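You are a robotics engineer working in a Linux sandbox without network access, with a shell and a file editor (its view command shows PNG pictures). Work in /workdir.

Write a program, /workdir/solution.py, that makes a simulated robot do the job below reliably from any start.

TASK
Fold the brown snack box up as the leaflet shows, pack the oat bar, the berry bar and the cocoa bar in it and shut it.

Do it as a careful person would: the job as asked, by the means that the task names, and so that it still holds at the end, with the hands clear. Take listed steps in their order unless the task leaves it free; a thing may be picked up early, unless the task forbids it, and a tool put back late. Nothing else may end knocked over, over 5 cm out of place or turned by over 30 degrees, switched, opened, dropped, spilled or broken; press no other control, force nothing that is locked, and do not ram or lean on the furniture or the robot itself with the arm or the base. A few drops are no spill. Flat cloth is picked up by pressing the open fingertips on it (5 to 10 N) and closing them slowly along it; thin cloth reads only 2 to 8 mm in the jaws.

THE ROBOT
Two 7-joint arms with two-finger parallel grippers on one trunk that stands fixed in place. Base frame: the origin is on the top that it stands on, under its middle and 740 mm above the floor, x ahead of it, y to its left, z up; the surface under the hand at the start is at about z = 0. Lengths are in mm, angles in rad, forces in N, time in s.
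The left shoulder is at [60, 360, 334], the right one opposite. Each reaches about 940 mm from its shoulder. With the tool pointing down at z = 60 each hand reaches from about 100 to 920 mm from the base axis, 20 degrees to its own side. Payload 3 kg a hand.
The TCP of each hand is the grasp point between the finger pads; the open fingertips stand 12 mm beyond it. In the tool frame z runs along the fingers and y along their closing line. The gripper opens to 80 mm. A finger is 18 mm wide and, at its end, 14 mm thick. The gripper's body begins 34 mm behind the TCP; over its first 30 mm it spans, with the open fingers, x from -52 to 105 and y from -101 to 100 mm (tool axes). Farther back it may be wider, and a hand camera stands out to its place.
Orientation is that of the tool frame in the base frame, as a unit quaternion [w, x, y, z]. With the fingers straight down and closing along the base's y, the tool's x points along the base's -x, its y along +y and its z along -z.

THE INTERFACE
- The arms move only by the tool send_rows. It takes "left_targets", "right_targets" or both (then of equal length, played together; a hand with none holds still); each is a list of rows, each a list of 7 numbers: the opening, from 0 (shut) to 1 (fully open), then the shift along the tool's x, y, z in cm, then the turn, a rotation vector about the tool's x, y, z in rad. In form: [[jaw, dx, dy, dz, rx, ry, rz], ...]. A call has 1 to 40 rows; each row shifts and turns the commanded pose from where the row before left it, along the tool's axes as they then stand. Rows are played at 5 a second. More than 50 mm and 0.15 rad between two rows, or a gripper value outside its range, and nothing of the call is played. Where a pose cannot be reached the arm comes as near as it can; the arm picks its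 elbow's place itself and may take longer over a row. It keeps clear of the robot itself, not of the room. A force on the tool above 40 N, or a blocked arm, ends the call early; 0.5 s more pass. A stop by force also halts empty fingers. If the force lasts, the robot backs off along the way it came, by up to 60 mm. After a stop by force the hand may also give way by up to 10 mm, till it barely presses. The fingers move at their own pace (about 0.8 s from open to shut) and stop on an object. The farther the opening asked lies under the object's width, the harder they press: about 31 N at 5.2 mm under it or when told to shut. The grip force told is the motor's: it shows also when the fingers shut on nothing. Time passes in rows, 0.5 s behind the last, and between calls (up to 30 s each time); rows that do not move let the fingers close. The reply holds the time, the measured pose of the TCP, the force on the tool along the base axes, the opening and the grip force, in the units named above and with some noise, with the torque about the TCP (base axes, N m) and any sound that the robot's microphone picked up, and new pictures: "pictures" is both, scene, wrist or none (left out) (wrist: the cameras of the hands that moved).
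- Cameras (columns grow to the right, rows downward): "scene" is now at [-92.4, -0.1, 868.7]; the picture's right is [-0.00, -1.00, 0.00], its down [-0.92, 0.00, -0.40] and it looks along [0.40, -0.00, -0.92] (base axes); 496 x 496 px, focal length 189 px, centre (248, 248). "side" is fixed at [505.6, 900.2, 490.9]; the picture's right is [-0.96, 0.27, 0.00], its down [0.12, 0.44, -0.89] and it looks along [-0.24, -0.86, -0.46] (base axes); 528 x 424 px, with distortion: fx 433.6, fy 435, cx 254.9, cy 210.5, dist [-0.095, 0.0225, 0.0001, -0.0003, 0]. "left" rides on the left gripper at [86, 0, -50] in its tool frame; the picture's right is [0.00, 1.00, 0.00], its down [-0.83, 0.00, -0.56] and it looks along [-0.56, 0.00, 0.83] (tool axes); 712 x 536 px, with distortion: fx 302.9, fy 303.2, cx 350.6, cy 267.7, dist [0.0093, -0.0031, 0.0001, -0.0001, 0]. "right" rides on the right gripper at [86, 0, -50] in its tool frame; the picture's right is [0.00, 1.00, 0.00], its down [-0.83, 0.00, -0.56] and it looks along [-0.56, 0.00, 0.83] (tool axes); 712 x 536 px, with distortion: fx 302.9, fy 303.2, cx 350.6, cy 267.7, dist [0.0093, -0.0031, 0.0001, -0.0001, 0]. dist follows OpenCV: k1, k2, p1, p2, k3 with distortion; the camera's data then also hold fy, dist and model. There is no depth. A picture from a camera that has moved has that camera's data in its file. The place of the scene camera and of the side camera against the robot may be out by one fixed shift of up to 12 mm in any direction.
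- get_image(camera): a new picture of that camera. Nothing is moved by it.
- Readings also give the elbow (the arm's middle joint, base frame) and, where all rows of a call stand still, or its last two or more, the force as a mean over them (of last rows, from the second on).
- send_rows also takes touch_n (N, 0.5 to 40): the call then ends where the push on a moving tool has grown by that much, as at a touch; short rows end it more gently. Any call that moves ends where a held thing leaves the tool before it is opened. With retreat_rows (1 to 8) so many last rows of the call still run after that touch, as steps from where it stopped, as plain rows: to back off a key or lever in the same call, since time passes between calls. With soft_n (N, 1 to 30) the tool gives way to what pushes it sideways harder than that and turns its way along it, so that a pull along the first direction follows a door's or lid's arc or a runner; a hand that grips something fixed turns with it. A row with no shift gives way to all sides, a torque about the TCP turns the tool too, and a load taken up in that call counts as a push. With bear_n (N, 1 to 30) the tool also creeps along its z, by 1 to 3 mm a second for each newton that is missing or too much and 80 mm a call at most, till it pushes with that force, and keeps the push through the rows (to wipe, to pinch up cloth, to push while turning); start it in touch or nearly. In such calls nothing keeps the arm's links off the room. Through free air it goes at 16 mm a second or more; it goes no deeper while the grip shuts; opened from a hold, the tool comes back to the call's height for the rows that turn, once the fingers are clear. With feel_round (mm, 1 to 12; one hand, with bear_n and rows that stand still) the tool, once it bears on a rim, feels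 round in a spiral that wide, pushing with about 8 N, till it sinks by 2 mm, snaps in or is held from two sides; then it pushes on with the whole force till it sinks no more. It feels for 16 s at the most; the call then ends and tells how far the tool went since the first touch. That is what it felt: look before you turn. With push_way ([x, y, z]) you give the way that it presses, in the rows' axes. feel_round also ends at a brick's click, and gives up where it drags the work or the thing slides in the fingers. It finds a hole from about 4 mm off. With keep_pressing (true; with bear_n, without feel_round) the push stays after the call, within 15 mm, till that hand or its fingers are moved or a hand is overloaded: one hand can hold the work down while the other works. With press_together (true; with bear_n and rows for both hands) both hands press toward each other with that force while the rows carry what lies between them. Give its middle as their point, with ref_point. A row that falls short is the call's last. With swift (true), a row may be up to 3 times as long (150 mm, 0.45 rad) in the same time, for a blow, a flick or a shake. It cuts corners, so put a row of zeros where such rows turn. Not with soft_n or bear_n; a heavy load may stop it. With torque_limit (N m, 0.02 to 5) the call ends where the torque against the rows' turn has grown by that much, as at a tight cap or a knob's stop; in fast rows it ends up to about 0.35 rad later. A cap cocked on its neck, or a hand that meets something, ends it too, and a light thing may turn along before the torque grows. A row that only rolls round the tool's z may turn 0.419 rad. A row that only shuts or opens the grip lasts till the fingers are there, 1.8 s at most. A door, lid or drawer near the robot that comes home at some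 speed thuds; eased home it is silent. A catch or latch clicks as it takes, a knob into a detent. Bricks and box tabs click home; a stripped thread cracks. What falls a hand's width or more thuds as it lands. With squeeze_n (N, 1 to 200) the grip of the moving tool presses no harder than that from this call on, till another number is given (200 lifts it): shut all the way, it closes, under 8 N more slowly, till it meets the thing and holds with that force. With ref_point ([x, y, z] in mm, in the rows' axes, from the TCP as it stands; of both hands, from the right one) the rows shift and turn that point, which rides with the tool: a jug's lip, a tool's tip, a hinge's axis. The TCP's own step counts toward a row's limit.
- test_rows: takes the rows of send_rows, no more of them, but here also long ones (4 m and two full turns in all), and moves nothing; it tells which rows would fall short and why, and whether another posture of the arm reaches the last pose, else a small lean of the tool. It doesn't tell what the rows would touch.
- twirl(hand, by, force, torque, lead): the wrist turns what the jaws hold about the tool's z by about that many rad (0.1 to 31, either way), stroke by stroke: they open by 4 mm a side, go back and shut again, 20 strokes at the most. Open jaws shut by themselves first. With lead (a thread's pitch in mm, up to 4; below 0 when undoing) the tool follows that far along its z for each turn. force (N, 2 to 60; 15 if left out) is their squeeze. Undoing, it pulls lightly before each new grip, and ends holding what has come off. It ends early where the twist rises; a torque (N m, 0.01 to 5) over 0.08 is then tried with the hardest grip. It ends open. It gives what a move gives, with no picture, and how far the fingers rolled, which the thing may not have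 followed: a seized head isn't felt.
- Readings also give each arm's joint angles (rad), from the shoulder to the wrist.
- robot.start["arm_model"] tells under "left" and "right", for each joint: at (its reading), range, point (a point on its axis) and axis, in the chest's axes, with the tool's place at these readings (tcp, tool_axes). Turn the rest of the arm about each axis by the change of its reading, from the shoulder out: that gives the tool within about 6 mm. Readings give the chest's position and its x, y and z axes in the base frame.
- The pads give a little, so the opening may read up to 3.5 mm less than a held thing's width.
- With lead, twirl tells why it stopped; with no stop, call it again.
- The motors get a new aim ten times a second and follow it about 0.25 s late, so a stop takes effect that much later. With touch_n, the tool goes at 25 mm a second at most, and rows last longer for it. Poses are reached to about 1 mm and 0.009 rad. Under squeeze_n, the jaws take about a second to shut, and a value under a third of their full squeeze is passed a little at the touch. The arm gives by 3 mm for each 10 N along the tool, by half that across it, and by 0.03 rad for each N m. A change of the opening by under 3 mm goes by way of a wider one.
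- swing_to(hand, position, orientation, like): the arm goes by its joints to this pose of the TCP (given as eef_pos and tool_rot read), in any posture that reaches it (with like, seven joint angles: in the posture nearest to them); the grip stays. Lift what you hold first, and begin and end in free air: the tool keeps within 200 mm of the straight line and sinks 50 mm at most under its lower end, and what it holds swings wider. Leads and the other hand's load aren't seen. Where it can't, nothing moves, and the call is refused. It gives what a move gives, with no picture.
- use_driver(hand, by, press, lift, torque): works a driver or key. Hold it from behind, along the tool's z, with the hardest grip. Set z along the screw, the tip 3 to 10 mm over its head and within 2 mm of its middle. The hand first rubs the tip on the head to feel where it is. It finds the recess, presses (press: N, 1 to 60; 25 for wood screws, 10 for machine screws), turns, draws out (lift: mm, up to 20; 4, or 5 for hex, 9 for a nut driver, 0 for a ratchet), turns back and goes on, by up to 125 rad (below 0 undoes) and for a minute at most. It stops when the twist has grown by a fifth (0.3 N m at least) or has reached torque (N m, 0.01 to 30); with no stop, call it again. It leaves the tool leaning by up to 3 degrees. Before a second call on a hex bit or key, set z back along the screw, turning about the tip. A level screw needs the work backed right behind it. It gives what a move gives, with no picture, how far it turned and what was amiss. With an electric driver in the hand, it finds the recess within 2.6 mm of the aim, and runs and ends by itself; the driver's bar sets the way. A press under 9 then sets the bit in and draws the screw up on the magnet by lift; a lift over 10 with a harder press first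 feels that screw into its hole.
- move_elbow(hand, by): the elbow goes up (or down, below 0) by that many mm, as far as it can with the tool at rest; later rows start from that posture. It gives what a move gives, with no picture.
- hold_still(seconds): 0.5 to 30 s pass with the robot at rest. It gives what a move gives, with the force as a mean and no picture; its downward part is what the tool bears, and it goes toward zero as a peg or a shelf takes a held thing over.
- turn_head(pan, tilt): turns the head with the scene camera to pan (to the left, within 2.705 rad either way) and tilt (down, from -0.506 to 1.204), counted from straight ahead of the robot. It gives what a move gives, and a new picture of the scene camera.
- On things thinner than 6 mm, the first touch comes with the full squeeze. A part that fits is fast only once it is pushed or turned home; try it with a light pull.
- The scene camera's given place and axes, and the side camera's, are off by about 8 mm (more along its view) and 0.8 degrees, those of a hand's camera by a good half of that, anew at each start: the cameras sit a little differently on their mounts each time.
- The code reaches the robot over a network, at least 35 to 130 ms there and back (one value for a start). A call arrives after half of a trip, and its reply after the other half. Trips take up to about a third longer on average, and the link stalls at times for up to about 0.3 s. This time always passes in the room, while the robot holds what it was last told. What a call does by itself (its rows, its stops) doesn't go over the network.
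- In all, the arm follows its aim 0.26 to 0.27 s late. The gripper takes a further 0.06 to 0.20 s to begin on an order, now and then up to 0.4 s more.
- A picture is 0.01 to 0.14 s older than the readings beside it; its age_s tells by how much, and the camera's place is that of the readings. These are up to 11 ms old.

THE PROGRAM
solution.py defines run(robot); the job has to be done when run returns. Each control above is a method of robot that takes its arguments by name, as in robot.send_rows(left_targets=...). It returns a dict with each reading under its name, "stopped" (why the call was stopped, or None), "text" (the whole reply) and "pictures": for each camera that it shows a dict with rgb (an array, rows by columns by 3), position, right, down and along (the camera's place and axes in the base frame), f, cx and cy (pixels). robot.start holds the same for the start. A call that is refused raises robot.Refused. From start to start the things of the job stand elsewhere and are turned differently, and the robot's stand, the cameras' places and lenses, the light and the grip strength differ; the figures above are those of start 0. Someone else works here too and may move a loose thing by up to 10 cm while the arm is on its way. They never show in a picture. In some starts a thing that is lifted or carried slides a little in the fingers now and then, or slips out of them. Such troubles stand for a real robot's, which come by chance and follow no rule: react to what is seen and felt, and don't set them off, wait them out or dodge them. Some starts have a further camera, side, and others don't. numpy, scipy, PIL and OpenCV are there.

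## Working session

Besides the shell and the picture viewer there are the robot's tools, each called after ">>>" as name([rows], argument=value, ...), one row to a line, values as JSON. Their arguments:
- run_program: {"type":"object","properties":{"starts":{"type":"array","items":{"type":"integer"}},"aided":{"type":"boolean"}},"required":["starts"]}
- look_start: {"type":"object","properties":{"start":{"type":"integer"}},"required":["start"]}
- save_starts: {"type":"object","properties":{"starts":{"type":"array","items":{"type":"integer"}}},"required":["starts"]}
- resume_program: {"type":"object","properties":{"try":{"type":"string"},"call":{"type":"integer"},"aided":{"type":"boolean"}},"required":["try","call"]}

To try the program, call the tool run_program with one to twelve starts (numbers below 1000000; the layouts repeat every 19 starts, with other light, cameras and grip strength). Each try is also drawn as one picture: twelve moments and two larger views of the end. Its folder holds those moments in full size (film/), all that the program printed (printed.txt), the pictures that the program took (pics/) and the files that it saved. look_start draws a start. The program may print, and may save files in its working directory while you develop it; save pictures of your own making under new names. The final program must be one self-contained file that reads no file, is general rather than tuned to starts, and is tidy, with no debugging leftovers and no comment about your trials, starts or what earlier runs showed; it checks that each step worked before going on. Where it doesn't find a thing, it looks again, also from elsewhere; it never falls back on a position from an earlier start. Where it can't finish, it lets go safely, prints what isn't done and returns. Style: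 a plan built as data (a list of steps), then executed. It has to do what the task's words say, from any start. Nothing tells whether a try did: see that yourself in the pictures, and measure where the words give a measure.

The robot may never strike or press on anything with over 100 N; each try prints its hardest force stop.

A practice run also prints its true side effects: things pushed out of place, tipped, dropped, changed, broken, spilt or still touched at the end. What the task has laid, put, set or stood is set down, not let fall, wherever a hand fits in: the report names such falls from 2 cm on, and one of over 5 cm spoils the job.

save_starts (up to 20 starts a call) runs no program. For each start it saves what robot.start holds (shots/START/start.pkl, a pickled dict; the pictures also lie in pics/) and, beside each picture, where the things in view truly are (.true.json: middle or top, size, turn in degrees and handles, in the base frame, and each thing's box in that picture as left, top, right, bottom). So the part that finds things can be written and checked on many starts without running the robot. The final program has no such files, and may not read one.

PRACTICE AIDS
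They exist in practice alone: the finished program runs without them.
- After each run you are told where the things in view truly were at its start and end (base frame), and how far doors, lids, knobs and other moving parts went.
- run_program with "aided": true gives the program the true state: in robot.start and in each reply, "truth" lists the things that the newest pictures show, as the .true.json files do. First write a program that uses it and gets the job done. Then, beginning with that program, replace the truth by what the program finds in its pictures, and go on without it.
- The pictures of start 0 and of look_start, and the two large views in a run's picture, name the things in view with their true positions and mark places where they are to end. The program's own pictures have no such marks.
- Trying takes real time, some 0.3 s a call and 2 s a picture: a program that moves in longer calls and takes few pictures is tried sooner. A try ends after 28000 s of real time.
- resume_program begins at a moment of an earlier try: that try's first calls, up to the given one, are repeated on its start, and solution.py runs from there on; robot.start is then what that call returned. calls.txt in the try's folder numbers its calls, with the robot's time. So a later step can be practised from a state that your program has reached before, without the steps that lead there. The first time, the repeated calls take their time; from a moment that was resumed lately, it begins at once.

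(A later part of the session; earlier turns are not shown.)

```bash
cd /workdir; ls -t runs | head -4; for d in $(ls -t runs | head -3); do ls runs/$d | head; cat runs/$d/printed.txt 2>/dev/null | tail -5; tail -5 runs/$d/log.txt 2>/dev/null; done; free -m
```

```text
084_start8
083_start8
082_start8
081_start8
calls.txt
film
film.png
pics
printed.txt
solution.py
   BOX [302.7   6.2] 2.1  lid=93 flap=87
 | l [  2.4 105.1 119.5] F [-0.  -0.9  0. ] w 0.1 | r [  6.  -96.9 151.9] F [-0.4  1.1  0. ] w 79.8
   BOX [302.7   6.2] 2.1 
   BOX [302.7   6.2] 2.1 
real 96 {'get_image': [30, 36.8], 'send_rows': [18, 34.6], 'swing_to': [3, 6.3], 'hold_still': [2, 17.3]}
calls.txt
film
film.png
pics
printed.txt
solution.py
 | l [ -1.4 104.8  66.4] F [ 0.  -0.6 -0.9] w 0.2 | r [  3.7 -79.   72.7] F [-0.2 -0.6  3.6] w 79.7
 | l [ -1.  106.2  72.2] F [ 1.3  0.3 -1. ] w 0.2 | r [  3.7 -79.1  72.9] F [-0.4 -0.8  3.8] w 79.7
 | l [ -1.1 107.2  78.1] F [ 0.6 -0.5 -1.3] w 0.2 | r [  3.4 -79.   73. ] F [-1.1 -0.7  5.3] w 79.9
   BOX [305.6  -1.4] -0.3  flap=25
real 44 {'get_image': [4, 5.9], 'hold_still': [1, 2.1], 'send_rows': [4, 4.4]}
calls.txt
film
film.png
pics
printed.txt
solution.py
           ~~~~~~~~~^^^^^^^^^^^^^^^^^^^^^^^^^^^^^^
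  File "solution.py", line 431, in move
    raise Trouble(f'the {hand} hand was stopped: {stopped}')
<run_path>.Trouble: the left hand was stopped: stopped in row 1 (left hand): the force on the tool passed its limit at 40 N (the readings are from after the stop); the commanded pose is now the measured one
real 41 {'get_image': [9, 11.9], 'send_rows': [11, 21.7], 'swing_to': [3, 6.0]}
               total        used        free      shared  buff/cache   available
Mem:            3987         291        3600          13         314        3695
Swap:              0           0           0
```

>>> run_program(starts=[21,35,36], aided=true)

```text
start 21: the program ran to its end; ended at 532 s after 359 calls; force stops 0; side effects: none; picture: runs/086_start21/film.png
truly, at the start (base frame, mm): brown snack box middle [191.0, -168.0, 2.0], turned 161.0 degrees; oat bar middle [339.0, 349.0, 10.0], turned -95.0 degrees; brown snack box inside top [190.0, -169.0, 3.0], turned 161.0 degrees; berry bar middle [497.0, 340.0, 10.0], turned 172.0 degrees; cocoa bar middle [483.0, -441.0, 10.0], turned -13.0 degrees; leaflet middle [477.0, -139.0, 133.0], turned -93.0 degrees; battery pack middle [500.0, 170.0, 13.0], turned -168.0 degrees; brown snack box left side middle [295.0, -203.0, 2.0], turned to 0.0 degrees (shut 90.0, open 0.0); brown snack box left back ear middle [258.0, -312.0, 2.0], turned to 0.0 degrees (shut 90.0, open 0.0); brown snack box left front ear middle [333.0, -92.0, 2.0], turned to -0.0 degrees (shut 90.0, open 0.0); charging chart middle [761.0, -150.0, 133.0], turned 90.0 degrees; brown snack box left lid wing middle [212.0, -416.0, 2.0], turned to 0.0 degrees (shut 90.0, open 0.0); brown snack box inner wall middle [245.0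, -8.0, 2.0], turned to 0.0 degrees (shut 90.0, open 0.0); brown snack box back wall middle [154.0, -277.0, 2.0], turned to -0.0 degrees (shut 90.0, open 0.0)
truly, at the end (base frame, mm): brown snack box middle [217.0, -43.0, 2.0], turned 174.0 degrees; oat bar middle [370.0, 431.0, 10.0], turned -180.0 degrees; brown snack box inside top [216.0, -44.0, 3.0], turned 174.0 degrees; berry bar middle [497.0, 340.0, 10.0], turned 172.0 degrees; cocoa bar middle [467.0, -486.0, 10.0], turned -13.0 degrees; brown snack box left side middle [326.0, -53.0, 2.0], turned to 0.2 degrees (shut 90.0, open 0.0); brown snack box back wall middle [205.0, -157.0, 2.0], turned to -0.0 degrees (shut 90.0, open 0.0); brown snack box front wall middle [228.0, 72.0, 2.0], turned to 0.1 degrees (shut 90.0, open 0.0); brown snack box right side middle [107.0, -32.0, 2.0], turned to 0.2 degrees (shut 90.0, open 0.0); brown snack box left back ear middle [315.0, -167.0, 2.0], turned to 0.2 degrees (shut 90.0, open 0.0); brown snack box wall top middle [231.0, 99.0, 2.0], turned to -0.0 degrees (shut 90.0, open 0.0); brown snack box left front ear middle [338.0, 64.0, 2.0], turned to -0.0 degrees (shut 90.0, open 0.0); brown snack box right back ear middle [96.0, -146.0, 2.0], turned to 0.2 degrees (shut 90.0, open 0.0); brown snack box inner wall middle [233.0, 125.0, 2.0], turned to -0.0 degrees (shut 90.0, open 0.0); brown snack box right front ear middle [119.0, 85.0, 2.0], turned to 0.0 degrees (shut 90.0, open 0.0); brown snack box lid middle [195.0, -267.0, 2.0], turned to 0.0 degrees (shut 90.0, open 0.0)
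truly, parts that move: brown snack box left side turns from 90 (shut) to 0 (open) degrees: 0 at the start, 0 to 0.2 on the way, 0.2 at the end; brown snack box left back ear turns from 90 (shut) to 0 (open) degrees: 0 at the start, 0 to 0.2 on the way, 0.2 at the end; brown snack box left front ear turns from 90 (shut) to 0 (open) degrees: -0 at the start, -0 to -0 on the way, -0 at the end; brown snack box left lid wing turns from 90 (shut) to 0 (open) degrees: 0 at the start, 0 to 0 on the way, 0 at the end; brown snack box inner wall turns from 90 (shut) to 0 (open) degrees: 0 at the start, 0 to 0 on the way, -0 at the end; brown snack box back wall turns from 90 (shut) to 0 (open) degrees: -0 at the start, -0 to -0 on the way, -0 at the end; brown snack box lid turns from 90 (shut) to 0 (open) degrees: 0 at the start, 0 to 0 on the way, 0 at the end; brown snack box front wall turns from 90 (shut) to 0 (open) degrees: -0 at the start, -0 to 0.2 on the way, 0.1 at the end
   ! 122 6 fold_side side+: the box does not get to its place
   ! 181 6 fold_side side+: the box does not get to its place
   ! 239 6 fold_side side+: the box does not get to its place
   ! 298 6 fold_side side+: the box does not get to its place
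   ! 356 6 fold_side side+: the box does not get to its place
FAILED 6 fold the first side wall up the box does not get to its place
end 359 532 s; real 567 cpu 153 (216.9,-42.6,-5.6)

start 35: the program ran to its end; ended at 188 s after 204 calls; force stops 0; side effects: none; picture: runs/086_start35/film.png
truly, at the start (base frame, mm): brown snack box middle [43.0, 179.0, 2.0], turned 160.0 degrees; oat bar middle [280.0, 367.0, 10.0], turned 89.0 degrees; brown snack box inside top [43.0, 178.0, 3.0], turned 160.0 degrees; berry bar middle [333.0, 580.0, 10.0], turned -128.0 degrees; cocoa bar middle [455.0, -292.0, 10.0], turned -162.0 degrees; battery pack middle [450.0, 420.0, 13.0], turned -168.0 degrees; charging chart middle [711.0, 100.0, 133.0], turned 90.0 degrees; leaflet middle [366.0, 21.0, 133.0], turned -87.0 degrees; brown snack box left front ear middle [187.0, 251.0, 2.0], turned to -0.0 degrees (shut 90.0, open 0.0)
truly, at the end (base frame, mm): brown snack box middle [43.0, 179.0, 2.0], turned 160.0 degrees; oat bar middle [280.0, 367.0, 10.0], turned 89.0 degrees; brown snack box inside top [43.0, 178.0, 3.0], turned 160.0 degrees; berry bar middle [333.0, 580.0, 10.0], turned -128.0 degrees; cocoa bar middle [455.0, -292.0, 10.0], turned -162.0 degrees; brown snack box left front ear middle [187.0, 251.0, 2.0], turned to -0.0 degrees (shut 90.0, open 0.0); battery pack middle [450.0, 420.0, 13.0], turned -168.0 degrees; leaflet middle [512.0, 16.0, 133.0], turned -90.0 degrees; brown snack box left side middle [146.0, 141.0, 2.0], turned to 0.0 degrees (shut 90.0, open 0.0); brown snack box inner wall middle [102.0, 337.0, 2.0], turned to 0.0 degrees (shut 90.0, open 0.0); brown snack box wall top middle [93.0, 313.0,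 2.0], turned to -0.0 degrees (shut 90.0, open 0.0); brown snack box front wall middle [84.0, 287.0, 2.0], turned to -0.0 degrees (shut 90.0, open 0.0); brown snack box left back ear middle [106.0, 34.0, 2.0], turned to 0.0 degrees (shut 90.0, open 0.0); brown snack box back wall middle [3.0, 71.0, 2.0], turned to -0.0 degrees (shut 90.0, open 0.0); charging chart middle [725.0, 100.0, 133.0], turned 91.0 degrees
truly, parts that move: brown snack box left front ear turns from 90 (shut) to 0 (open) degrees: -0 at the start, -0 to -0 on the way, -0 at the end; brown snack box inner wall turns from 90 (shut) to 0 (open) degrees: 0 at the start, 0 to 0 on the way, 0 at the end; brown snack box left side turns from 90 (shut) to 0 (open) degrees: 0 at the start, 0 to 0 on the way, 0 at the end; brown snack box left back ear turns from 90 (shut) to 0 (open) degrees: 0 at the start, 0 to 0 on the way, 0 at the end; brown snack box left lid wing turns from 90 (shut) to 0 (open) degrees: 0 at the start, 0 to 0 on the way, 0 at the end; brown snack box back wall turns from 90 (shut) to 0 (open) degrees: -0 at the start, -0 to -0 on the way, -0 at the end; brown snack box front wall turns from 90 (shut) to 0 (open) degrees: -0 at the start, -0 to -0 on the way, -0 at the end; brown snack box lid turns from 90 (shut) to 0 (open) degrees: 0 at the start, 0 to 0 on the way, 0 at the end
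   ! 92 3 clear_bar oat: no free way for the right arm
   ! 120 3 clear_bar oat: no free way for the right arm
   ! 148 3 clear_bar oat: no free way for the right arm
   ! 176 3 clear_bar oat: no free way for the right arm
   ! 204 3 clear_bar oat: no free way for the right arm
FAILED 3 take the oat bar out of the way no free way for the right arm
end 204 188 s; real 176 cpu 31 (43.0,179.0,-20.0)

start 36: the program ran to its end; ended at 547 s after 369 calls; force stops 2, the hardest at 40 N; side effects: none; picture: runs/086_start36/film.png
truly, at the start (base frame, mm): brown snack box middle [126.0, -176.0, 2.0], turned -156.0 degrees; oat bar middle [363.0, 330.0, 10.0], turned -176.0 degrees; brown snack box inside top [126.0, -178.0, 3.0], turned -156.0 degrees; berry bar middle [510.0, 294.0, 10.0], turned 3.0 degrees; cocoa bar middle [325.0, -330.0, 13.0], turned 108.0 degrees; leaflet middle [503.0, -212.0, 133.0], turned -86.0 degrees; brown snack box left lid wing middle [311.0, -344.0, 2.0], turned to -0.0 degrees (shut 90.0, open 0.0); battery pack middle [500.0, 170.0, 13.0], turned -168.0 degrees; brown snack box left back ear middle [273.0, -236.0, 2.0], turned to 0.0 degrees (shut 90.0, open 0.0); brown snack box lid flap middle [261.0, -478.0, 2.0], turned to 0.0 degrees (shut 90.0, open 0.0); charging chart middle [761.0, -150.0, 133.0], turned 90.0 degrees; brown snack box lid middle [218.0, -382.0, 2.0], turned to 0.0 degrees (shut 90.0, open 0.0); brown snack box back wall middle [173.0, -282.0, 2.0], turned to -0.0 degrees (shut 90.0, open 0.0); brown snack box left side middle [226.0, -131.0, 2.0], turned to 0.0 degrees (shut 90.0, open 0.0)
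truly, at the end (base frame, mm): brown snack box middle [213.0, -41.0, 2.0], turned -175.0 degrees; oat bar middle [401.0, 399.0, 10.0], turned 180.0 degrees; brown snack box inside top [213.0, -42.0, 3.0], turned -175.0 degrees; berry bar middle [510.0, 294.0, 10.0], turned 3.0 degrees; cocoa bar middle [401.0, -530.0, 10.0], turned 90.0 degrees; brown snack box left side middle [322.0, -30.0, 2.0], turned to 0.1 degrees (shut 90.0, open 0.0); brown snack box front wall middle [202.0, 74.0, 2.0], turned to 0.0 degrees (shut 90.0, open 0.0); brown snack box back wall middle [224.0, -155.0, 2.0], turned to 0.0 degrees (shut 90.0, open 0.0); brown snack box right side middle [103.0, -51.0, 2.0], turned to 0.2 degrees (shut 90.0, open 0.0); brown snack box wall top middle [199.0, 101.0, 2.0], turned to 0.0 degrees (shut 90.0, open 0.0); brown snack box left front ear middle [311.0, 87.0, 2.0], turned to 0.2 degrees (shut 90.0, open 0.0); brown snack box left back ear middle [333.0, -144.0, 2.0], turned to 0.2 degrees (shut 90.0, open 0.0); brown snack box inner wall middle [197.0, 127.0, 2.0], turned to 0.0 degrees (shut 90.0, open 0.0); brown snack box right front ear middle [92.0, 66.0, 2.0], turned to 0.0 degrees (shut 90.0, open 0.0); brown snack box right back ear middle [114.0, -165.0, 2.0], turned to 0.2 degrees (shut 90.0, open 0.0); brown snack box lid middle [234.0, -265.0, 2.0], turned to -0.0 degrees (shut 90.0, open 0.0)
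truly, parts that move: brown snack box left lid wing turns from 90 (shut) to 0 (open) degrees: -0 at the start, -0 to 0.1 on the way, 0.1 at the end; brown snack box left back ear turns from 90 (shut) to 0 (open) degrees: 0 at the start, 0 to 0.2 on the way, 0.2 at the end; brown snack box lid flap turns from 90 (shut) to 0 (open) degrees: 0 at the start, 0 to 0 on the way, 0 at the end; brown snack box lid turns from 90 (shut) to 0 (open) degrees: 0 at the start, -0.1 to 0 on the way, -0 at the end; brown snack box back wall turns from 90 (shut) to 0 (open) degrees: -0 at the start, -0 to 0.1 on the way, 0 at the end; brown snack box left side turns from 90 (shut) to 0 (open) degrees: 0 at the start, 0 to 0.1 on the way, 0.1 at the end; brown snack box right lid wing turns from 90 (shut) to 0 (open) degrees: 0 at the start, 0 to 0 on the way, 0 at the end; brown snack box front wall turns from 90 (shut) to 0 (open) degrees: -0 at the start, -0 to 0.1 on the way, 0 at the end
   ! 130 6 fold_side side+: the box does not get to its place
   ! 189 6 fold_side side+: the box does not get to its place
   ! 248 6 fold_side side+: the box does not get to its place
   ! 306 6 fold_side side+: the box does not get to its place
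   ! 366 6 fold_side side+: the box does not get to its place
FAILED 6 fold the first side wall up the box does not get to its place
end 369 547 s; real 593 cpu 165 (212.6,-40.9,5.4)
```

```bash
cd /workdir && sed -n '/STEP 1 /,/STEP 2 /p' runs/086_start35/log.txt | cut -c1-170; sed -n '/STEP 3 /,$p' runs/086_start35/log.txt | head -24| cut -c1-200; grep -c REFUSED runs/086_start*/log.txt; sed -n '/STEP 6 /,$p' runs/086_start21/log.txt | head -52 | grep -v swing | cut -c1-150; grep -h "TIGHT\|stopped\|swing off" runs/086_start*/log.txt | cut -c1-200 | head -20
```

```text
  21   20.1 == STEP 1 set_leaflet_aside real 25 cpu 3
  21   20.1    begin 186 l[1] ah4 ea2
  22   21.9      send_ l [103.  410.9 380.2] F [-0.4 -0.  -0.3] w 56.0
  23   24.9      swing l [425.7  -9.6 309.5] F [-0.5  0.1  0.7] w 56.0
  25   24.9    find_leaflet [13, 14]  (array([366.,  21.]), 3.0) 0.0s
  26   28.6      send_ l [394.1 -19.9 250.5] F [-0.1 -0.6  0.1] w 56.0 touch_n=4
  27   29.9      send_ l [394.1 -20.  250.3] F [ 1.3 -0.4 -0.4] w 3.0
  28   34.8      send_ l [534.   24.  249.9] F [-3.6 -0.4  5.5] w 3.1
  29   37.2      send_ l [533.6  23.7 250.3] F [-1.1 -1.4  0.6] w 55.5
  30   38.7      send_ l [563.9  34.5 306.6] F [0.9 0.5 0.7] w 55.5
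  31   39.5      send_ l [563.2  35.8 343. ] F [ 0.3 -0.8  0.1] w 55.5
  32   42.8      swing l [102.6 410.7 380. ] F [ 0.4  0.7 -0.4] w 55.5
  35   42.8    find_leaflet [15, 16, 17]  None 0.0s
  35   42.8    begin 118 l[0]
  36   44.8      send_ l [102.8 410.9 379.9] F [-0.2 -0.7 -0.7] w 79.7
  37   47.0      swing l [235.5 363.1 319.4] F [ 0.3 -0.5  0.6] w 79.7
  39   47.0    find_leaflet [18, 19]  None 0.0s
  40   49.6      swing l [102.5 410.6 379.5] F [-0.6  0.6 -0.2] w 79.7
  40   49.6    begin 82 r[0]
  41   51.5      swing r [ 575.4 -416.   318.8] F [-0.1 -0.  -0.3] w 80.1
  43   51.5    find_leaflet [20, 21]  None 0.0s
  43   51.5    begin 89 r[0]
  44   54.9      swing r [261.3 -51.1 319.7] F [ 0.3  0.7 -0.5] w 80.1
  46   54.9    find_leaflet [22, 23]  (array([512.,  16.]), 0.0) 0.0s
  46   54.9 == STEP 2 calibrate real 55 cpu 5
  67   94.4 == STEP 3 clear_bar oat real 85 cpu 7
  67   94.4    find_bar [31, 32, 33] oat [280. 367.   0.  89.] 0.0s
  67   94.4    find_bar [31, 32, 33] berry [ 333.  580.    0. -128.] 0.0s
  67   94.4    find_bar [31, 32, 33] cocoa [ 455. -292.    0. -162.] 0.0s
  67   94.4    begin 11 r[280,367,0,269,18]
  68   98.4      send_ r [ 460.2 -425.3  370.2] F [-0.5  0.1  1.1] w 51.7
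  69  101.7      swing r [255.3 165.7 240.9] F [-0.1 -0.  -0.2] w 51.7
  70  101.7   REFUSED swing_to it found no way there; nothing moved
  71  101.7   REFUSED swing_to it found no way there; nothing moved
  72  103.1      swing r [255.9 165.4 241. ] F [-0.2  0.2  0.7] w 51.7
  73  103.1   REFUSED swing_to it found no way there; nothing moved
  74  103.1   REFUSED swing_to it found no way there; nothing moved
  75  104.5      swing r [255.9 165.4 240.9] F [-0.1 -0.6  0.7] w 51.7
  76  104.5   REFUSED swing_to it found no way there; nothing moved
  77  104.5   REFUSED swing_to it found no way there; nothing moved
  78  105.9      swing r [255.9 165.4 241. ] F [0.1 0.4 0.1] w 51.7
  79  105.9   REFUSED swing_to it found no way there; nothing moved
  80  105.9   REFUSED swing_to it found no way there; nothing moved
  81  105.9   REFUSED swing_to it found no way there; nothing moved
  82  107.5      swing r [255.9 165.4 241. ] F [ 0.2 -0.7 -0.3] w 51.7
  83  107.5   REFUSED swing_to it found no way there; nothing moved
  84  107.5   REFUSED swing_to it found no way there; nothing moved
  85  108.9      swing r [255.9 165.4 240.9] F [-0.5  0.3 -0.3] w 51.7
  86  108.9   REFUSED swing_to it found no way there; nothing moved
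runs/086_start21/log.txt:1
runs/086_start35/log.txt:80
runs/086_start36/log.txt:0
  66  107.0 == STEP 6 fold_side side+ real 99 cpu 21
  66  107.0    begin 38 l[0,-40,3,45]
  67  112.0      send_ l [-141.3  688.8  380. ] F [-0.2  0.3  0.8] w 79.4
  70  117.5    fit_box [25]  (190.7,-167.6,-18.7)  0.0s
  71  118.7      send_ l [  0.  -40.   20.9] F [ 0.7 -0.4  0.2] w 79.4
  72  120.9      send_ l [  0.4 -40.1  15.3] F [-1.6  2.  11.1] w 79.5 bear_n=10
  73  125.2      send_ l [-5.3 88.7 15.3] F [-0.7 -2.8  9.3] w 79.5 bear_n=10
  74  126.2      send_ l [-4.2 90.3 83.4] F [-0.9 -0.6 -0.4] w 79.9
  74  126.2    begin 45 l[0]
  77  128.4    fit_box [26, 27]  (216.7,-99.0,-16.1)  0.0s
  77  128.4    begin 54 l[0,-40,3,0]
  79  135.4    fit_box [28]  (216.7,-99.0,-16.1)  0.0s
  80  136.6      send_ l [ -0.6 -40.8  19.7] F [0.  0.2 0.5] w 79.9
  81  138.9      send_ l [ -0.4 -41.7  15.3] F [-1.6  1.3  9.7] w 79.6 bear_n=10
  82  141.5      send_ l [-5.8 14.5 15.3] F [-0.5 -5.2 12. ] w 79.8 bear_n=10
  83  142.5      send_ l [-5.5 18.9 83.3] F [ 0.4  0.2 -0.6] w 79.5
  83  142.5    begin 40 l[0]
  86  144.5    fit_box [29, 30]  (218.9,-71.9,-14.4)  0.0s
  86  144.5    begin 54 l[0,-40,3,0]
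  88  150.3    fit_box [31]  (218.9,-71.8,-14.4)  0.0s
  89  151.4      send_ l [  1.  -39.   20.4] F [-0.8  0.1 -0.4] w 79.5
  90  153.6      send_ l [  0.9 -39.3  15.3] F [-1.2  1.2 10.4] w 79.5 bear_n=10
  91  155.2      send_ l [ -1.  -11.1  15.3] F [ 0.4 -3.6 10.5] w 79.1 bear_n=10
  92  156.2      send_ l [-3.7 -8.6 83.3] F [-0.2 -0.7  0.9] w 79.8
  92  156.2    begin 40 l[0]
  95  158.3    fit_box [32, 33]  (216.2,-57.7,-13.6)  0.0s
  95  158.3    begin 54 l[0,-40,3,0]
  97  163.9    fit_box [34]  (216.2,-57.6,-13.6)  0.0s
  98  165.1      send_ l [  0.2 -39.9  20.8] F [ 0.1 -0.1 -0.3] w 79.8
  99  167.3      send_ l [  0.1 -39.8  15.2] F [-1.9  2.6  8.2] w 80.0 bear_n=10
 100  168.7      send_ l [  4.  -23.3  15.2] F [ 0.6 -2.6  8.6] w 79.4 bear_n=10
 101  169.7      send_ l [  2.3 -20.4  83.5] F [-0.   0.5 -0.6] w 79.4
 101  169.7    begin 40 l[0]
 104  171.7    fit_box [35, 36]  (214.9,-49.7,-13.1)  0.0s
 104  171.7    begin 54 l[0,-40,3,0]
 106  177.6    fit_box [37]  (215.0,-49.7,-13.0)  0.0s
 107  178.7      send_ l [ -0.3 -40.5  19.7] F [-0.5 -0.2 -1.2] w 79.4
 108  180.9      send_ l [ -0.4 -40.7  15.4] F [-2.   2.3  8.9] w 79.9 bear_n=10
 109  182.3      send_ l [  7.3 -31.1  15. ] F [-2.6 -2.1 10.8] w 79.1 bear_n=10
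 110  183.3      send_ l [  6.4 -29.5  83.5] F [ 0.6 -0.2  0.4] w 80.0
 110  183.3    begin 40 l[0]
  15   17.3      swing off [-0.17, 0.0, 0.17, -0.0, 0.0, 0.0, 0.0]
  79  144.2      send_ l [147.   13.4  15.4] F [0.  0.1 0.3] w 79.7 bear_n=10 stopped in row 19 (left hand): the force on the tool passed its limit at 40 N (the readings are from after the stop); the 
  88  158.2      send_ l [26.9 -2.4 15.2] F [ 0.2 -0.2 -0.6] w 79.9 bear_n=10 stopped in row 9 (left hand): the force on the tool passed its limit at 40 N (the readings are from after the stop); the c
```

```bash
cd /workdir && wc -l *.py && cat core.py
```

```text
   228 arms.py
   139 bot.py
    24 bt.py
   358 core.py
   110 dbg.py
    19 dev.py
    76 dry.py
   566 job.py
    43 kin.py
    28 lay.py
    14 lay2.py
    67 lib0.py
    23 mont.py
    10 o19.py
   353 ops.py
    13 ov.py
    13 ov2.py
    45 panda.py
    22 s1.py
    20 s2.py
    21 s3.py
     9 s4.py
    18 s5.py
    13 s6.py
    13 s7.py
     6 s8.py
    20 scan.py
  1542 solution.py
    30 st.py
    41 stn.py
     3 tips.py
     7 tri.py
   279 ways.py
  4173 total
import math
from collections import namedtuple
from itertools import product

import cv2
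import numpy as np
from scipy.spatial.transform import Rotation

X, Y, Z = np.eye(3)
OTHER = {'left': 'right', 'right': 'left'}


class Trouble(Exception):
    """A step cannot be carried out."""


# ---------------------------------------------------------------- geometry

def vec(*parts):
    return np.array(parts, float)


def norm(v):
    return np.linalg.norm(v, axis=-1)


def sin(deg):
    return math.sin(math.radians(deg))


def cos(deg):
    return math.cos(math.radians(deg))


def wrap(deg, period=360):
    return (deg + period / 2) % period - period / 2


def rot(axis, deg):
    x, y, z = axis
    K = np.array([[0, -z, y], [z, 0, -x], [-y, x, 0]])
    return np.eye(3) + sin(deg) * K + (1 - cos(deg)) * K @ K


def rotvec(R):
    return Rotation.from_matrix(R).as_rotvec()


def heading(deg):
    return vec(cos(deg), sin(deg), 0)


def down(azimuth, lean=0, roll=0):
    """Fingers down, the camera toward azimuth; lean > 0 tips the wrist to the camera's side."""
    return rot(Z, azimuth) @ rot(Y, lean) @ rot(X, roll) @ np.diag([1., -1, -1])


def between(a, b, step, turn=0.14):
    """Evenly spaced poses after a, up to and including b."""
    rv = rotvec(a[1].T @ b[1])
    n = max(1, math.ceil(max(norm(b[0] - a[0]) / step, norm(rv) / turn)))
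    return [(a[0] + (b[0] - a[0]) * k / n, a[1] @ Rotation.from_rotvec(rv * k / n).as_matrix())
            for k in range(1, n + 1)]


# ---------------------------------------------------------------- the arms

DH = [(0, 334, 0), (0, 0, -90), (0, 316, 90), (82.5, 0, 90), (-82.5, 384, -90), (0, 0, 90), (88, 0, 90)]
SIGN = {'right': vec(1, 1, 1, -1, 1, -1, 1), 'left': vec(-1, 1, -1, -1, -1, -1, -1)}
ZERO = vec(0, 0, 0, 0, 0, math.pi, 0)
LIMITS = np.array([[-2.862, 2.862], [-1.728, 1.728], [-2.862, 2.862], [0.105, 3.037],
                   [-2.862, 2.862], [-0.576, 3.124], [-3.648, 2.077]])
BASE = {'left': vec(60, 360, 0), 'right': vec(60, -360, 0)}
TOOL = np.array([[-1, 0, 0, 0], [0, -1, 0, 0], [0, 0, 1, 207], [0, 0, 0, 1.]])
HAND, FINGER = 8, 9
# Spheres that cover an arm: link, centre in the link's frame, radius.
SPHERES = np.array(
    [(0, 0, 0, 20, 75), (0, 0, 0, 80, 65), (0, 0, 0, 140, 58), (0, -70, 30, 25, 55), (0, -70, -30, 25, 55),
     (1, 0, -75, 0, 56), (1, 0, -30, 0, 60), (1, 0, -25, -70, 58), (1, 0, 0, -130, 60),
     (2, 0, 0, 30, 58), (2, 0, 0, 75, 56), (2, 0, -70, 25, 58), (2, 0, -130, 0, 58), (2, 0, -180, 0, 56),
     (3, 0, 0, -100, 58), (3, 25, 15, -55, 56), (3, 82, 58, 0, 54), (3, 82, 25, 0, 55),
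     (4, 0, 0, 25, 55), (4, 0, 0, 58, 54), (4, -55, 50, 15, 56), (4, -82, 100, 0, 57),
     (5, 0, 35, 0, 50), (5, 0, 82, 0, 49), (5, 0, 0, -230, 56), (5, 0, 35, -180, 52), (5, 0, 72, -135, 34),
     (5, 0, 85, -95, 32), (5, 0, 88, -55, 38),
     (6, 0, 0, 5, 50), (6, 45, 0, 0, 50), (6, 88, 38, 0, 45), (6, 88, -10, 0, 46),
     (7, 0, 0, 70, 46), (7, 0, 55, 85, 28), (7, 0, -55, 85, 28)]
    + [(HAND, 0, y, z, r) for y in range(-80, 81, 20) for z, r in ((-55, 23), (-85, 28))]
    + [(HAND, -35, 0, -54, 21), (HAND, -35, 0, -70, 21), (HAND, 45, 0, -88, 14), (HAND, 66, 0, -78, 12),
       (HAND, 88, 0, -66, 23)]
    + [(FINGER, 0, s * y, z, r) for s in (1, -1) for y, z, r in ((8, 3, 10), (10, -18, 13))], float)
LINK, RADIUS = SPHERES[:, 0].astype(int), SPHERES[:, 4]
MAST = np.array([(0, 0, 15, 48), (0, 0, 55, 40), (50, 10, 90, 18), (50, -10, 90, 18)]
                + [(x, 0, 90, 28) for x in (20, -20, -60, -100)]
                + [(-6 - 0.195 * (z - 100), 0, z, 21) for z in range(110, 860, 20)], float)


def frames(hand, Q):
    """Frames of the base, the seven links and the tool for each row of joint angles."""
    angles = SIGN[hand] * Q + ZERO
    c, s = np.cos(angles), np.sin(angles)
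    F = np.zeros((len(Q), 9, 4, 4))
    F[:, 0] = np.eye(4)
    F[:, 0, :3, 3] = BASE[hand]
    for j, (a, d, twist) in enumerate(DH):
        ca, sa = round(cos(twist)), round(sin(twist))
        T = np.zeros((len(Q), 4, 4))
        T[:, 0, 0], T[:, 0, 1] = c[:, j], -s[:, j]
        T[:, 1, 0], T[:, 1, 1] = s[:, j] * ca, c[:, j] * ca
        T[:, 2, 0], T[:, 2, 1] = s[:, j] * sa, c[:, j] * sa
        T[:, :, 2:] = [[0, a], [-sa, -sa * d], [ca, ca * d], [0, 1]]
        F[:, j + 1] = F[:, j] @ T
    F[:, 8] = F[:, 7] @ TOOL
    return F


def tool_pose(hand, q):
    T = frames(hand, q[None])[0, 8]
    return T[:3, 3], T[:3, :3]


def solve(hand, P, R, Q, pull=0):
    """Joint angles near Q for the poses P, R, and which of them were reached."""
    rest, Q = Q, Q.copy()
    todo = np.arange(len(Q))
    for k in range(pull + 14):
        F = frames(hand, Q[todo])
        miss = np.c_[(P[todo] - F[:, 8, :3, 3]) / 300, rotvec(R[todo] @ F[:, 8, :3, :3].transpose(0, 2, 1))]
        if k >= pull:
            off = np.abs(miss).max(1) > 1e-3
            todo, F, miss = todo[off], F[off], miss[off]
            if not len(todo):
                break
        axes = F[:, 1:8, :3, 2] * SIGN[hand][:, None]
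        Jt = np.concatenate([np.cross(axes, (F[:, 8:, :3, 3] - F[:, 1:8, :3, 3]) / 300), axes], 2)
        J = Jt.transpose(0, 2, 1)
        drift = (0.7 * (k < pull) * (rest[todo] - Q[todo]))[..., None]
        step = (drift + Jt @ np.linalg.solve(J @ Jt + 1e-5 * np.eye(6), miss[..., None] - J @ drift))[..., 0]
        Q[todo] += step * np.minimum(1, 0.5 / (np.abs(step).max(1, keepdims=True) + 1e-9))
    reached = np.ones(len(Q), bool)
    reached[todo] = False
    return Q, reached


def usual_posture(hand, P, R, swivel):
    wrist, sign = P - R[:, :, 2] * 207 - BASE[hand], SIGN[hand][0]
    bearing = np.arctan2(wrist[:, 1], wrist[:, 0])
    roll = math.pi - sign * (np.arctan2(-R[:, 0, 1], R[:, 1, 1]) + math.pi - bearing)
    one = np.ones(len(P))
    return np.c_[sign * bearing - 1.2 * swivel, 0.1 - 0.3 * np.abs(swivel) * one, 1.2 * swivel * one, 2.5 * one,
                 0.6 * swivel * one, 0.6 * one, (roll + 3.927) % (2 * math.pi) - 3.927]


def joint_room(Q):
    return np.minimum(Q - LIMITS[:, 0], LIMITS[:, 1] - Q).min(-1)


def spheres(hand, Q, jaw):
    centres = SPHERES[:, 1:4].copy()
    if hand == 'left':
        centres[np.isin(LINK, (1, 3, 5)), 1] *= -1
        centres[np.isin(LINK, (2, 4, 6)), 2] *= -1
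    centres[LINK == FINGER, 1] += np.sign(centres[LINK == FINGER, 1]) * 40 * jaw
    F = frames(hand, Q)[:, np.minimum(LINK, HAND)]
    return (F[..., :3, :3] @ centres[..., None])[..., 0] + F[..., :3, 3]


def distances(A, B):
    squares = (A * A).sum(-1)[..., None] + (B * B).sum(-1)[..., None, :] - 2 * A @ np.swapaxes(B, -1, -2)
    return np.sqrt(np.maximum(squares, 0))


def arms_apart(A, B):
    """Gap between two arms' spheres; hands are known better than links and may come closer."""
    sure = 15 * np.outer(LINK >= HAND, LINK >= HAND)
    return (distances(A, B) - (RADIUS[:, None] + RADIUS - sure)).min((-1, -2))


# ---------------------------------------------------------------- the box

def both_sides(name, parent, hinge, outward, outline):
    return {name + tag: (parent.replace('*', tag), (s * hinge[0], hinge[1]), (s * outward[0], outward[1]),
                         [(s * u, v) for u, v in outline][::s]) for tag, s in (('+', 1), ('-', -1))}


def symmetric(half):
    return half + [(-u, v) for u, v in half[::-1]]


# Panels of the flat blank in the box's frame (u across, v toward the front wall):
# parent, a point on the crease, direction away from the parent, outline.
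PANELS = {
    'floor': (None, (0, -91.5), (0, 1), symmetric([(86.3, -91.5), (86.3, 91.5)])),
    **both_sides('side', 'floor', (86.3, 0), (1, 0), [(86.3, -89), (135.3, -89), (135.3, 89), (86.3, 89)]),
    **both_sides('front ear', 'side*', (112, 88), (0, 1),
                 [(90.5, 89), (133, 89), (133, 129.5), (123, 149.5), (90.5, 149.5)]),
    **both_sides('back ear', 'side*', (112, -88), (0, -1),
                 [(91.5, -89), (91.5, -143.5), (123, -143.5), (133, -123.5), (133, -89)]),
    'front': ('floor', (0, 91.5), (0, 1), symmetric([(88.5, 91.5), (88.5, 138.5)])),
    'top': ('front', (0, 138.5), (0, 1), symmetric([(86, 138.5), (86, 145.6)])),
    'inner': ('top', (0, 145.6), (0, 1), symmetric([(84.5, 145.6), (82, 192.5)])),
    'back': ('floor', (0, -91.5), (0, -1), symmetric([(88.5, -139), (88.5, -91.5)])),
    'lid': ('back', (0, -139), (0, -1), symmetric([(84, -312), (84, -139)])),
    'flap': ('lid', (0, -312), (0, -1), symmetric([(67, -353), (78, -312)])),
    **both_sides('wing', 'lid', (82, -225), (1, 0),
                 [(84, -306), (123, -291), (123, -187), (106, -159), (92, -147), (84, -145)])}
CARD, WALL = 3.0, 50.5
BAR = vec(120, 36, 19)


class Box:
    """Where the box lies, how far each crease is folded and how far the tray is tipped back (degrees)."""

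    def __init__(self, xy=(0, 0), yaw=0, angles=None):
        self.xy, self.yaw = vec(*xy[:2]), yaw
        self.angles = {**dict.fromkeys(PANELS, 0.0), **(angles or {})}

    def moved(self, xy, yaw):
        return Box(xy, yaw, self.angles)

    def folded(self, angles):
        return Box(self.xy, self.yaw, {**self.angles, **angles})

    @property
    def R(self):
        return rot(Z, self.yaw)

    def at(self, *p):
        return np.r_[self.xy, 0] + self.R @ vec(*p)

    def local(self, p):
        return (p - np.r_[self.xy, 0]) @ self.R

    def pose(self, p, R):
        return self.at(*p), self.R @ R

    def placements(self):
        """For each panel the turn and shift that take its flat outline to where it is."""
        placed = {}
        for name, (parent, hinge, outward, _) in PANELS.items():
            R0, t0 = placed[parent] if parent else (self.R, np.r_[self.xy, 0])
            R, pivot = rot((outward[1], -outward[0], 0), self.angles[name]), vec(*hinge, CARD / 2)
            placed[name] = (R0 @ R, t0 + R0 @ (pivot - R @ pivot))
        return placed

    def outline(self, names=PANELS):
        return np.vstack([np.c_[PANELS[name][3], np.zeros(len(PANELS[name][3]))] @ R.T + t
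                          for name, (R, t) in self.placements().items() if name in names])

    def blocks(self):
        blocks = []
        for name, (R, t) in self.placements().items():
            outline = np.array(PANELS[name][3])
            low, high = outline.min(0), outline.max(0)
            blocks.append((R, t + R @ vec(*(low + high) / 2, CARD / 2), vec(*(high - low) / 2, CARD / 2)))
        return blocks


# ---------------------------------------------------------------- planning

def block_gap(P, radii, blocks):
    gap = np.full(P.shape[:-2], 999.0)
    for R, centre, half in blocks:
        d = np.abs((P - centre) @ R) - half
        gap = np.minimum(gap, (norm(np.maximum(d, 0)) + np.minimum(d.max(-1), 0) - radii).min(-1))
    return gap


def easel_gap(P, radii, xy, yaw):
    L = (P - np.r_[xy, 0]) @ rot(Z, yaw)
    faces = np.maximum(-0.879 * (L[..., 0] + 96.5) + 0.477 * L[..., 2], 0.986 * (L[..., 0] - 96.5) + 0.166 * L[..., 2])
    section, end = np.maximum(faces, L[..., 2] - 265), np.abs(L[..., 1]) - 210
    outside = np.hypot(np.maximum(section, 0), np.maximum(end, 0))
    return (outside + np.minimum(np.maximum(section, end), 0) - radii).min(-1)


# One hand's way through some poses, as wished and as the arm would take it.
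Way = namedtuple('Way', 'hand jaw poses cost detail', defaults=(0, None))
Track = namedtuple('Track', 'way Q spheres room cost')


class Room:
    """What the arms have to keep clear of."""

    def __init__(self):
        self.box, self.easel, self.things = Box(), None, {}
        self.wall, self.ahead = -555, 610

    def gaps(self, hand, Q, jaw, fingers=True):
        P = spheres(hand, Q, jaw)
        moving, outer = LINK >= 2, (LINK >= 5) & (fingers | (LINK < FINGER))
        M, O = P[:, moving], P[:, outer]
        gaps = {
            'joints': joint_room(Q) * 200,
            'mast': (distances(M, MAST[:, :3]) - RADIUS[moving, None] - MAST[:, 3]).min((1, 2)),
            'itself': (distances(O, P[:, LINK <= 1]) - RADIUS[outer, None] - RADIUS[LINK <= 1]).min((1, 2)),
            'wall': (M[..., 1] - RADIUS[moving]).min(1) - self.wall,
            'ahead': (np.maximum(self.ahead - O[..., 0] + 0.3 * O[..., 2], O[..., 2] - 280) - RADIUS[outer]).min(1),
            'table': (O[..., 2] - RADIUS[outer]).min(1) + 10,
            'box': block_gap(O, RADIUS[outer], self.box.blocks()) + 10,
            'things': block_gap(O, RADIUS[outer], self.things.values()) + 10}
        if self.easel:
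            gaps['easel'] = easel_gap(M, RADIUS[moving], *self.easel)
        return P, gaps

    def tracks(self, ways, ignore=(), swivels=(0, 0.35, -0.35, 0.7, -0.7)):
        """All postures that take the ways, best first; from its third pose on a way may move the box."""
        found = []
        for hand, jaw, count in sorted({(w.hand, w.jaw, len(w.poses)) for w in ways}):
            group = [w for w in ways if (w.hand, w.jaw, len(w.poses)) == (hand, jaw, count)]
            index, swivel = np.repeat(np.arange(len(group)), len(swivels)), np.tile(swivels, len(group))
            P, R = (np.array([[pose[i] for pose in w.poses] for w in group]) for i in (0, 1))
            Q = usual_posture(hand, P[index, 0], R[index, 0], swivel)
            room, history = np.full(len(Q), 999.0), []
            for k in range(count):
                if not len(Q):
                    break
                Q, reached = solve(hand, P[index, k], R[index, k], Q, pull=0 if k else 8)
                S, gaps = self.gaps(hand, Q, jaw, fingers=False)
                wrist = P[index, k] - 207 * R[index, k, :, 2] - BASE[hand]
                gaps['cramped'] = np.maximum(norm(wrist[:, :2]) - 245, wrist[:, 2] - 470)
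                room = np.min([room] + [gap for name, gap in gaps.items()
                                        if name not in ignore and (name != 'box' or k < 2)], 0)
                keep = reached & (room > 0)
                history = [(q[keep], s[keep]) for q, s in history + [(Q, S)]]
                Q, room, index, swivel = Q[keep], room[keep], index[keep], swivel[keep]
            found += [Track(group[index[i]], np.array([q[i] for q, _ in history]), np.array([s[i] for _, s in history]),
                            room[i], group[index[i]].cost + 4 * abs(swivel[i])) for i in range(len(Q))]
        return sorted(found, key=lambda t: -merit(t.room, t.cost))


AMPLE = 35


def merit(room, cost):
    return np.minimum(room, AMPLE) - cost


def best_pair(workers, holders, extra=lambda worker, holder: 0):
    """The tracks for two hands that leave the most room, and that room."""
    best = (-999, None, None, -999)
    for worker in workers:
        side, y = np.sign(BASE[worker.way.hand][1]), worker.way.poses[0][0][1]
        mates = [(t, worker.cost + t.cost + extra(worker.way.detail, t.way.detail) + max(0, side * (t.way.poses[0][0][1] - y) - 60) / 4)
                 for t in holders if t.way.hand != worker.way.hand]
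        mates = [(t, cost) for t, cost in mates if merit(min(worker.room, t.room), cost) > best[0]]
        if not mates:
            continue
        cost, room = vec(*(c for _, c in mates)), vec(*(min(t.room, worker.room) for t, _ in mates))
        alive = np.arange(len(mates))
        for k, held in [(k, -1) for k in range(len(worker.spheres))[::-1]] + [(0, 0)]:
            if len(alive):
                others = np.array([mates[i][0].spheres[held] for i in alive])
                room[alive] = np.minimum(room[alive], arms_apart(worker.spheres[k], others))
                alive = alive[merit(room[alive], cost[alive]) > best[0]]
        if len(alive):
            i = alive[np.argmax(merit(room[alive], cost[alive]))]
            best = (merit(room[i], cost[i]), worker, mates[i][0], room[i])
    return best[1:]
```

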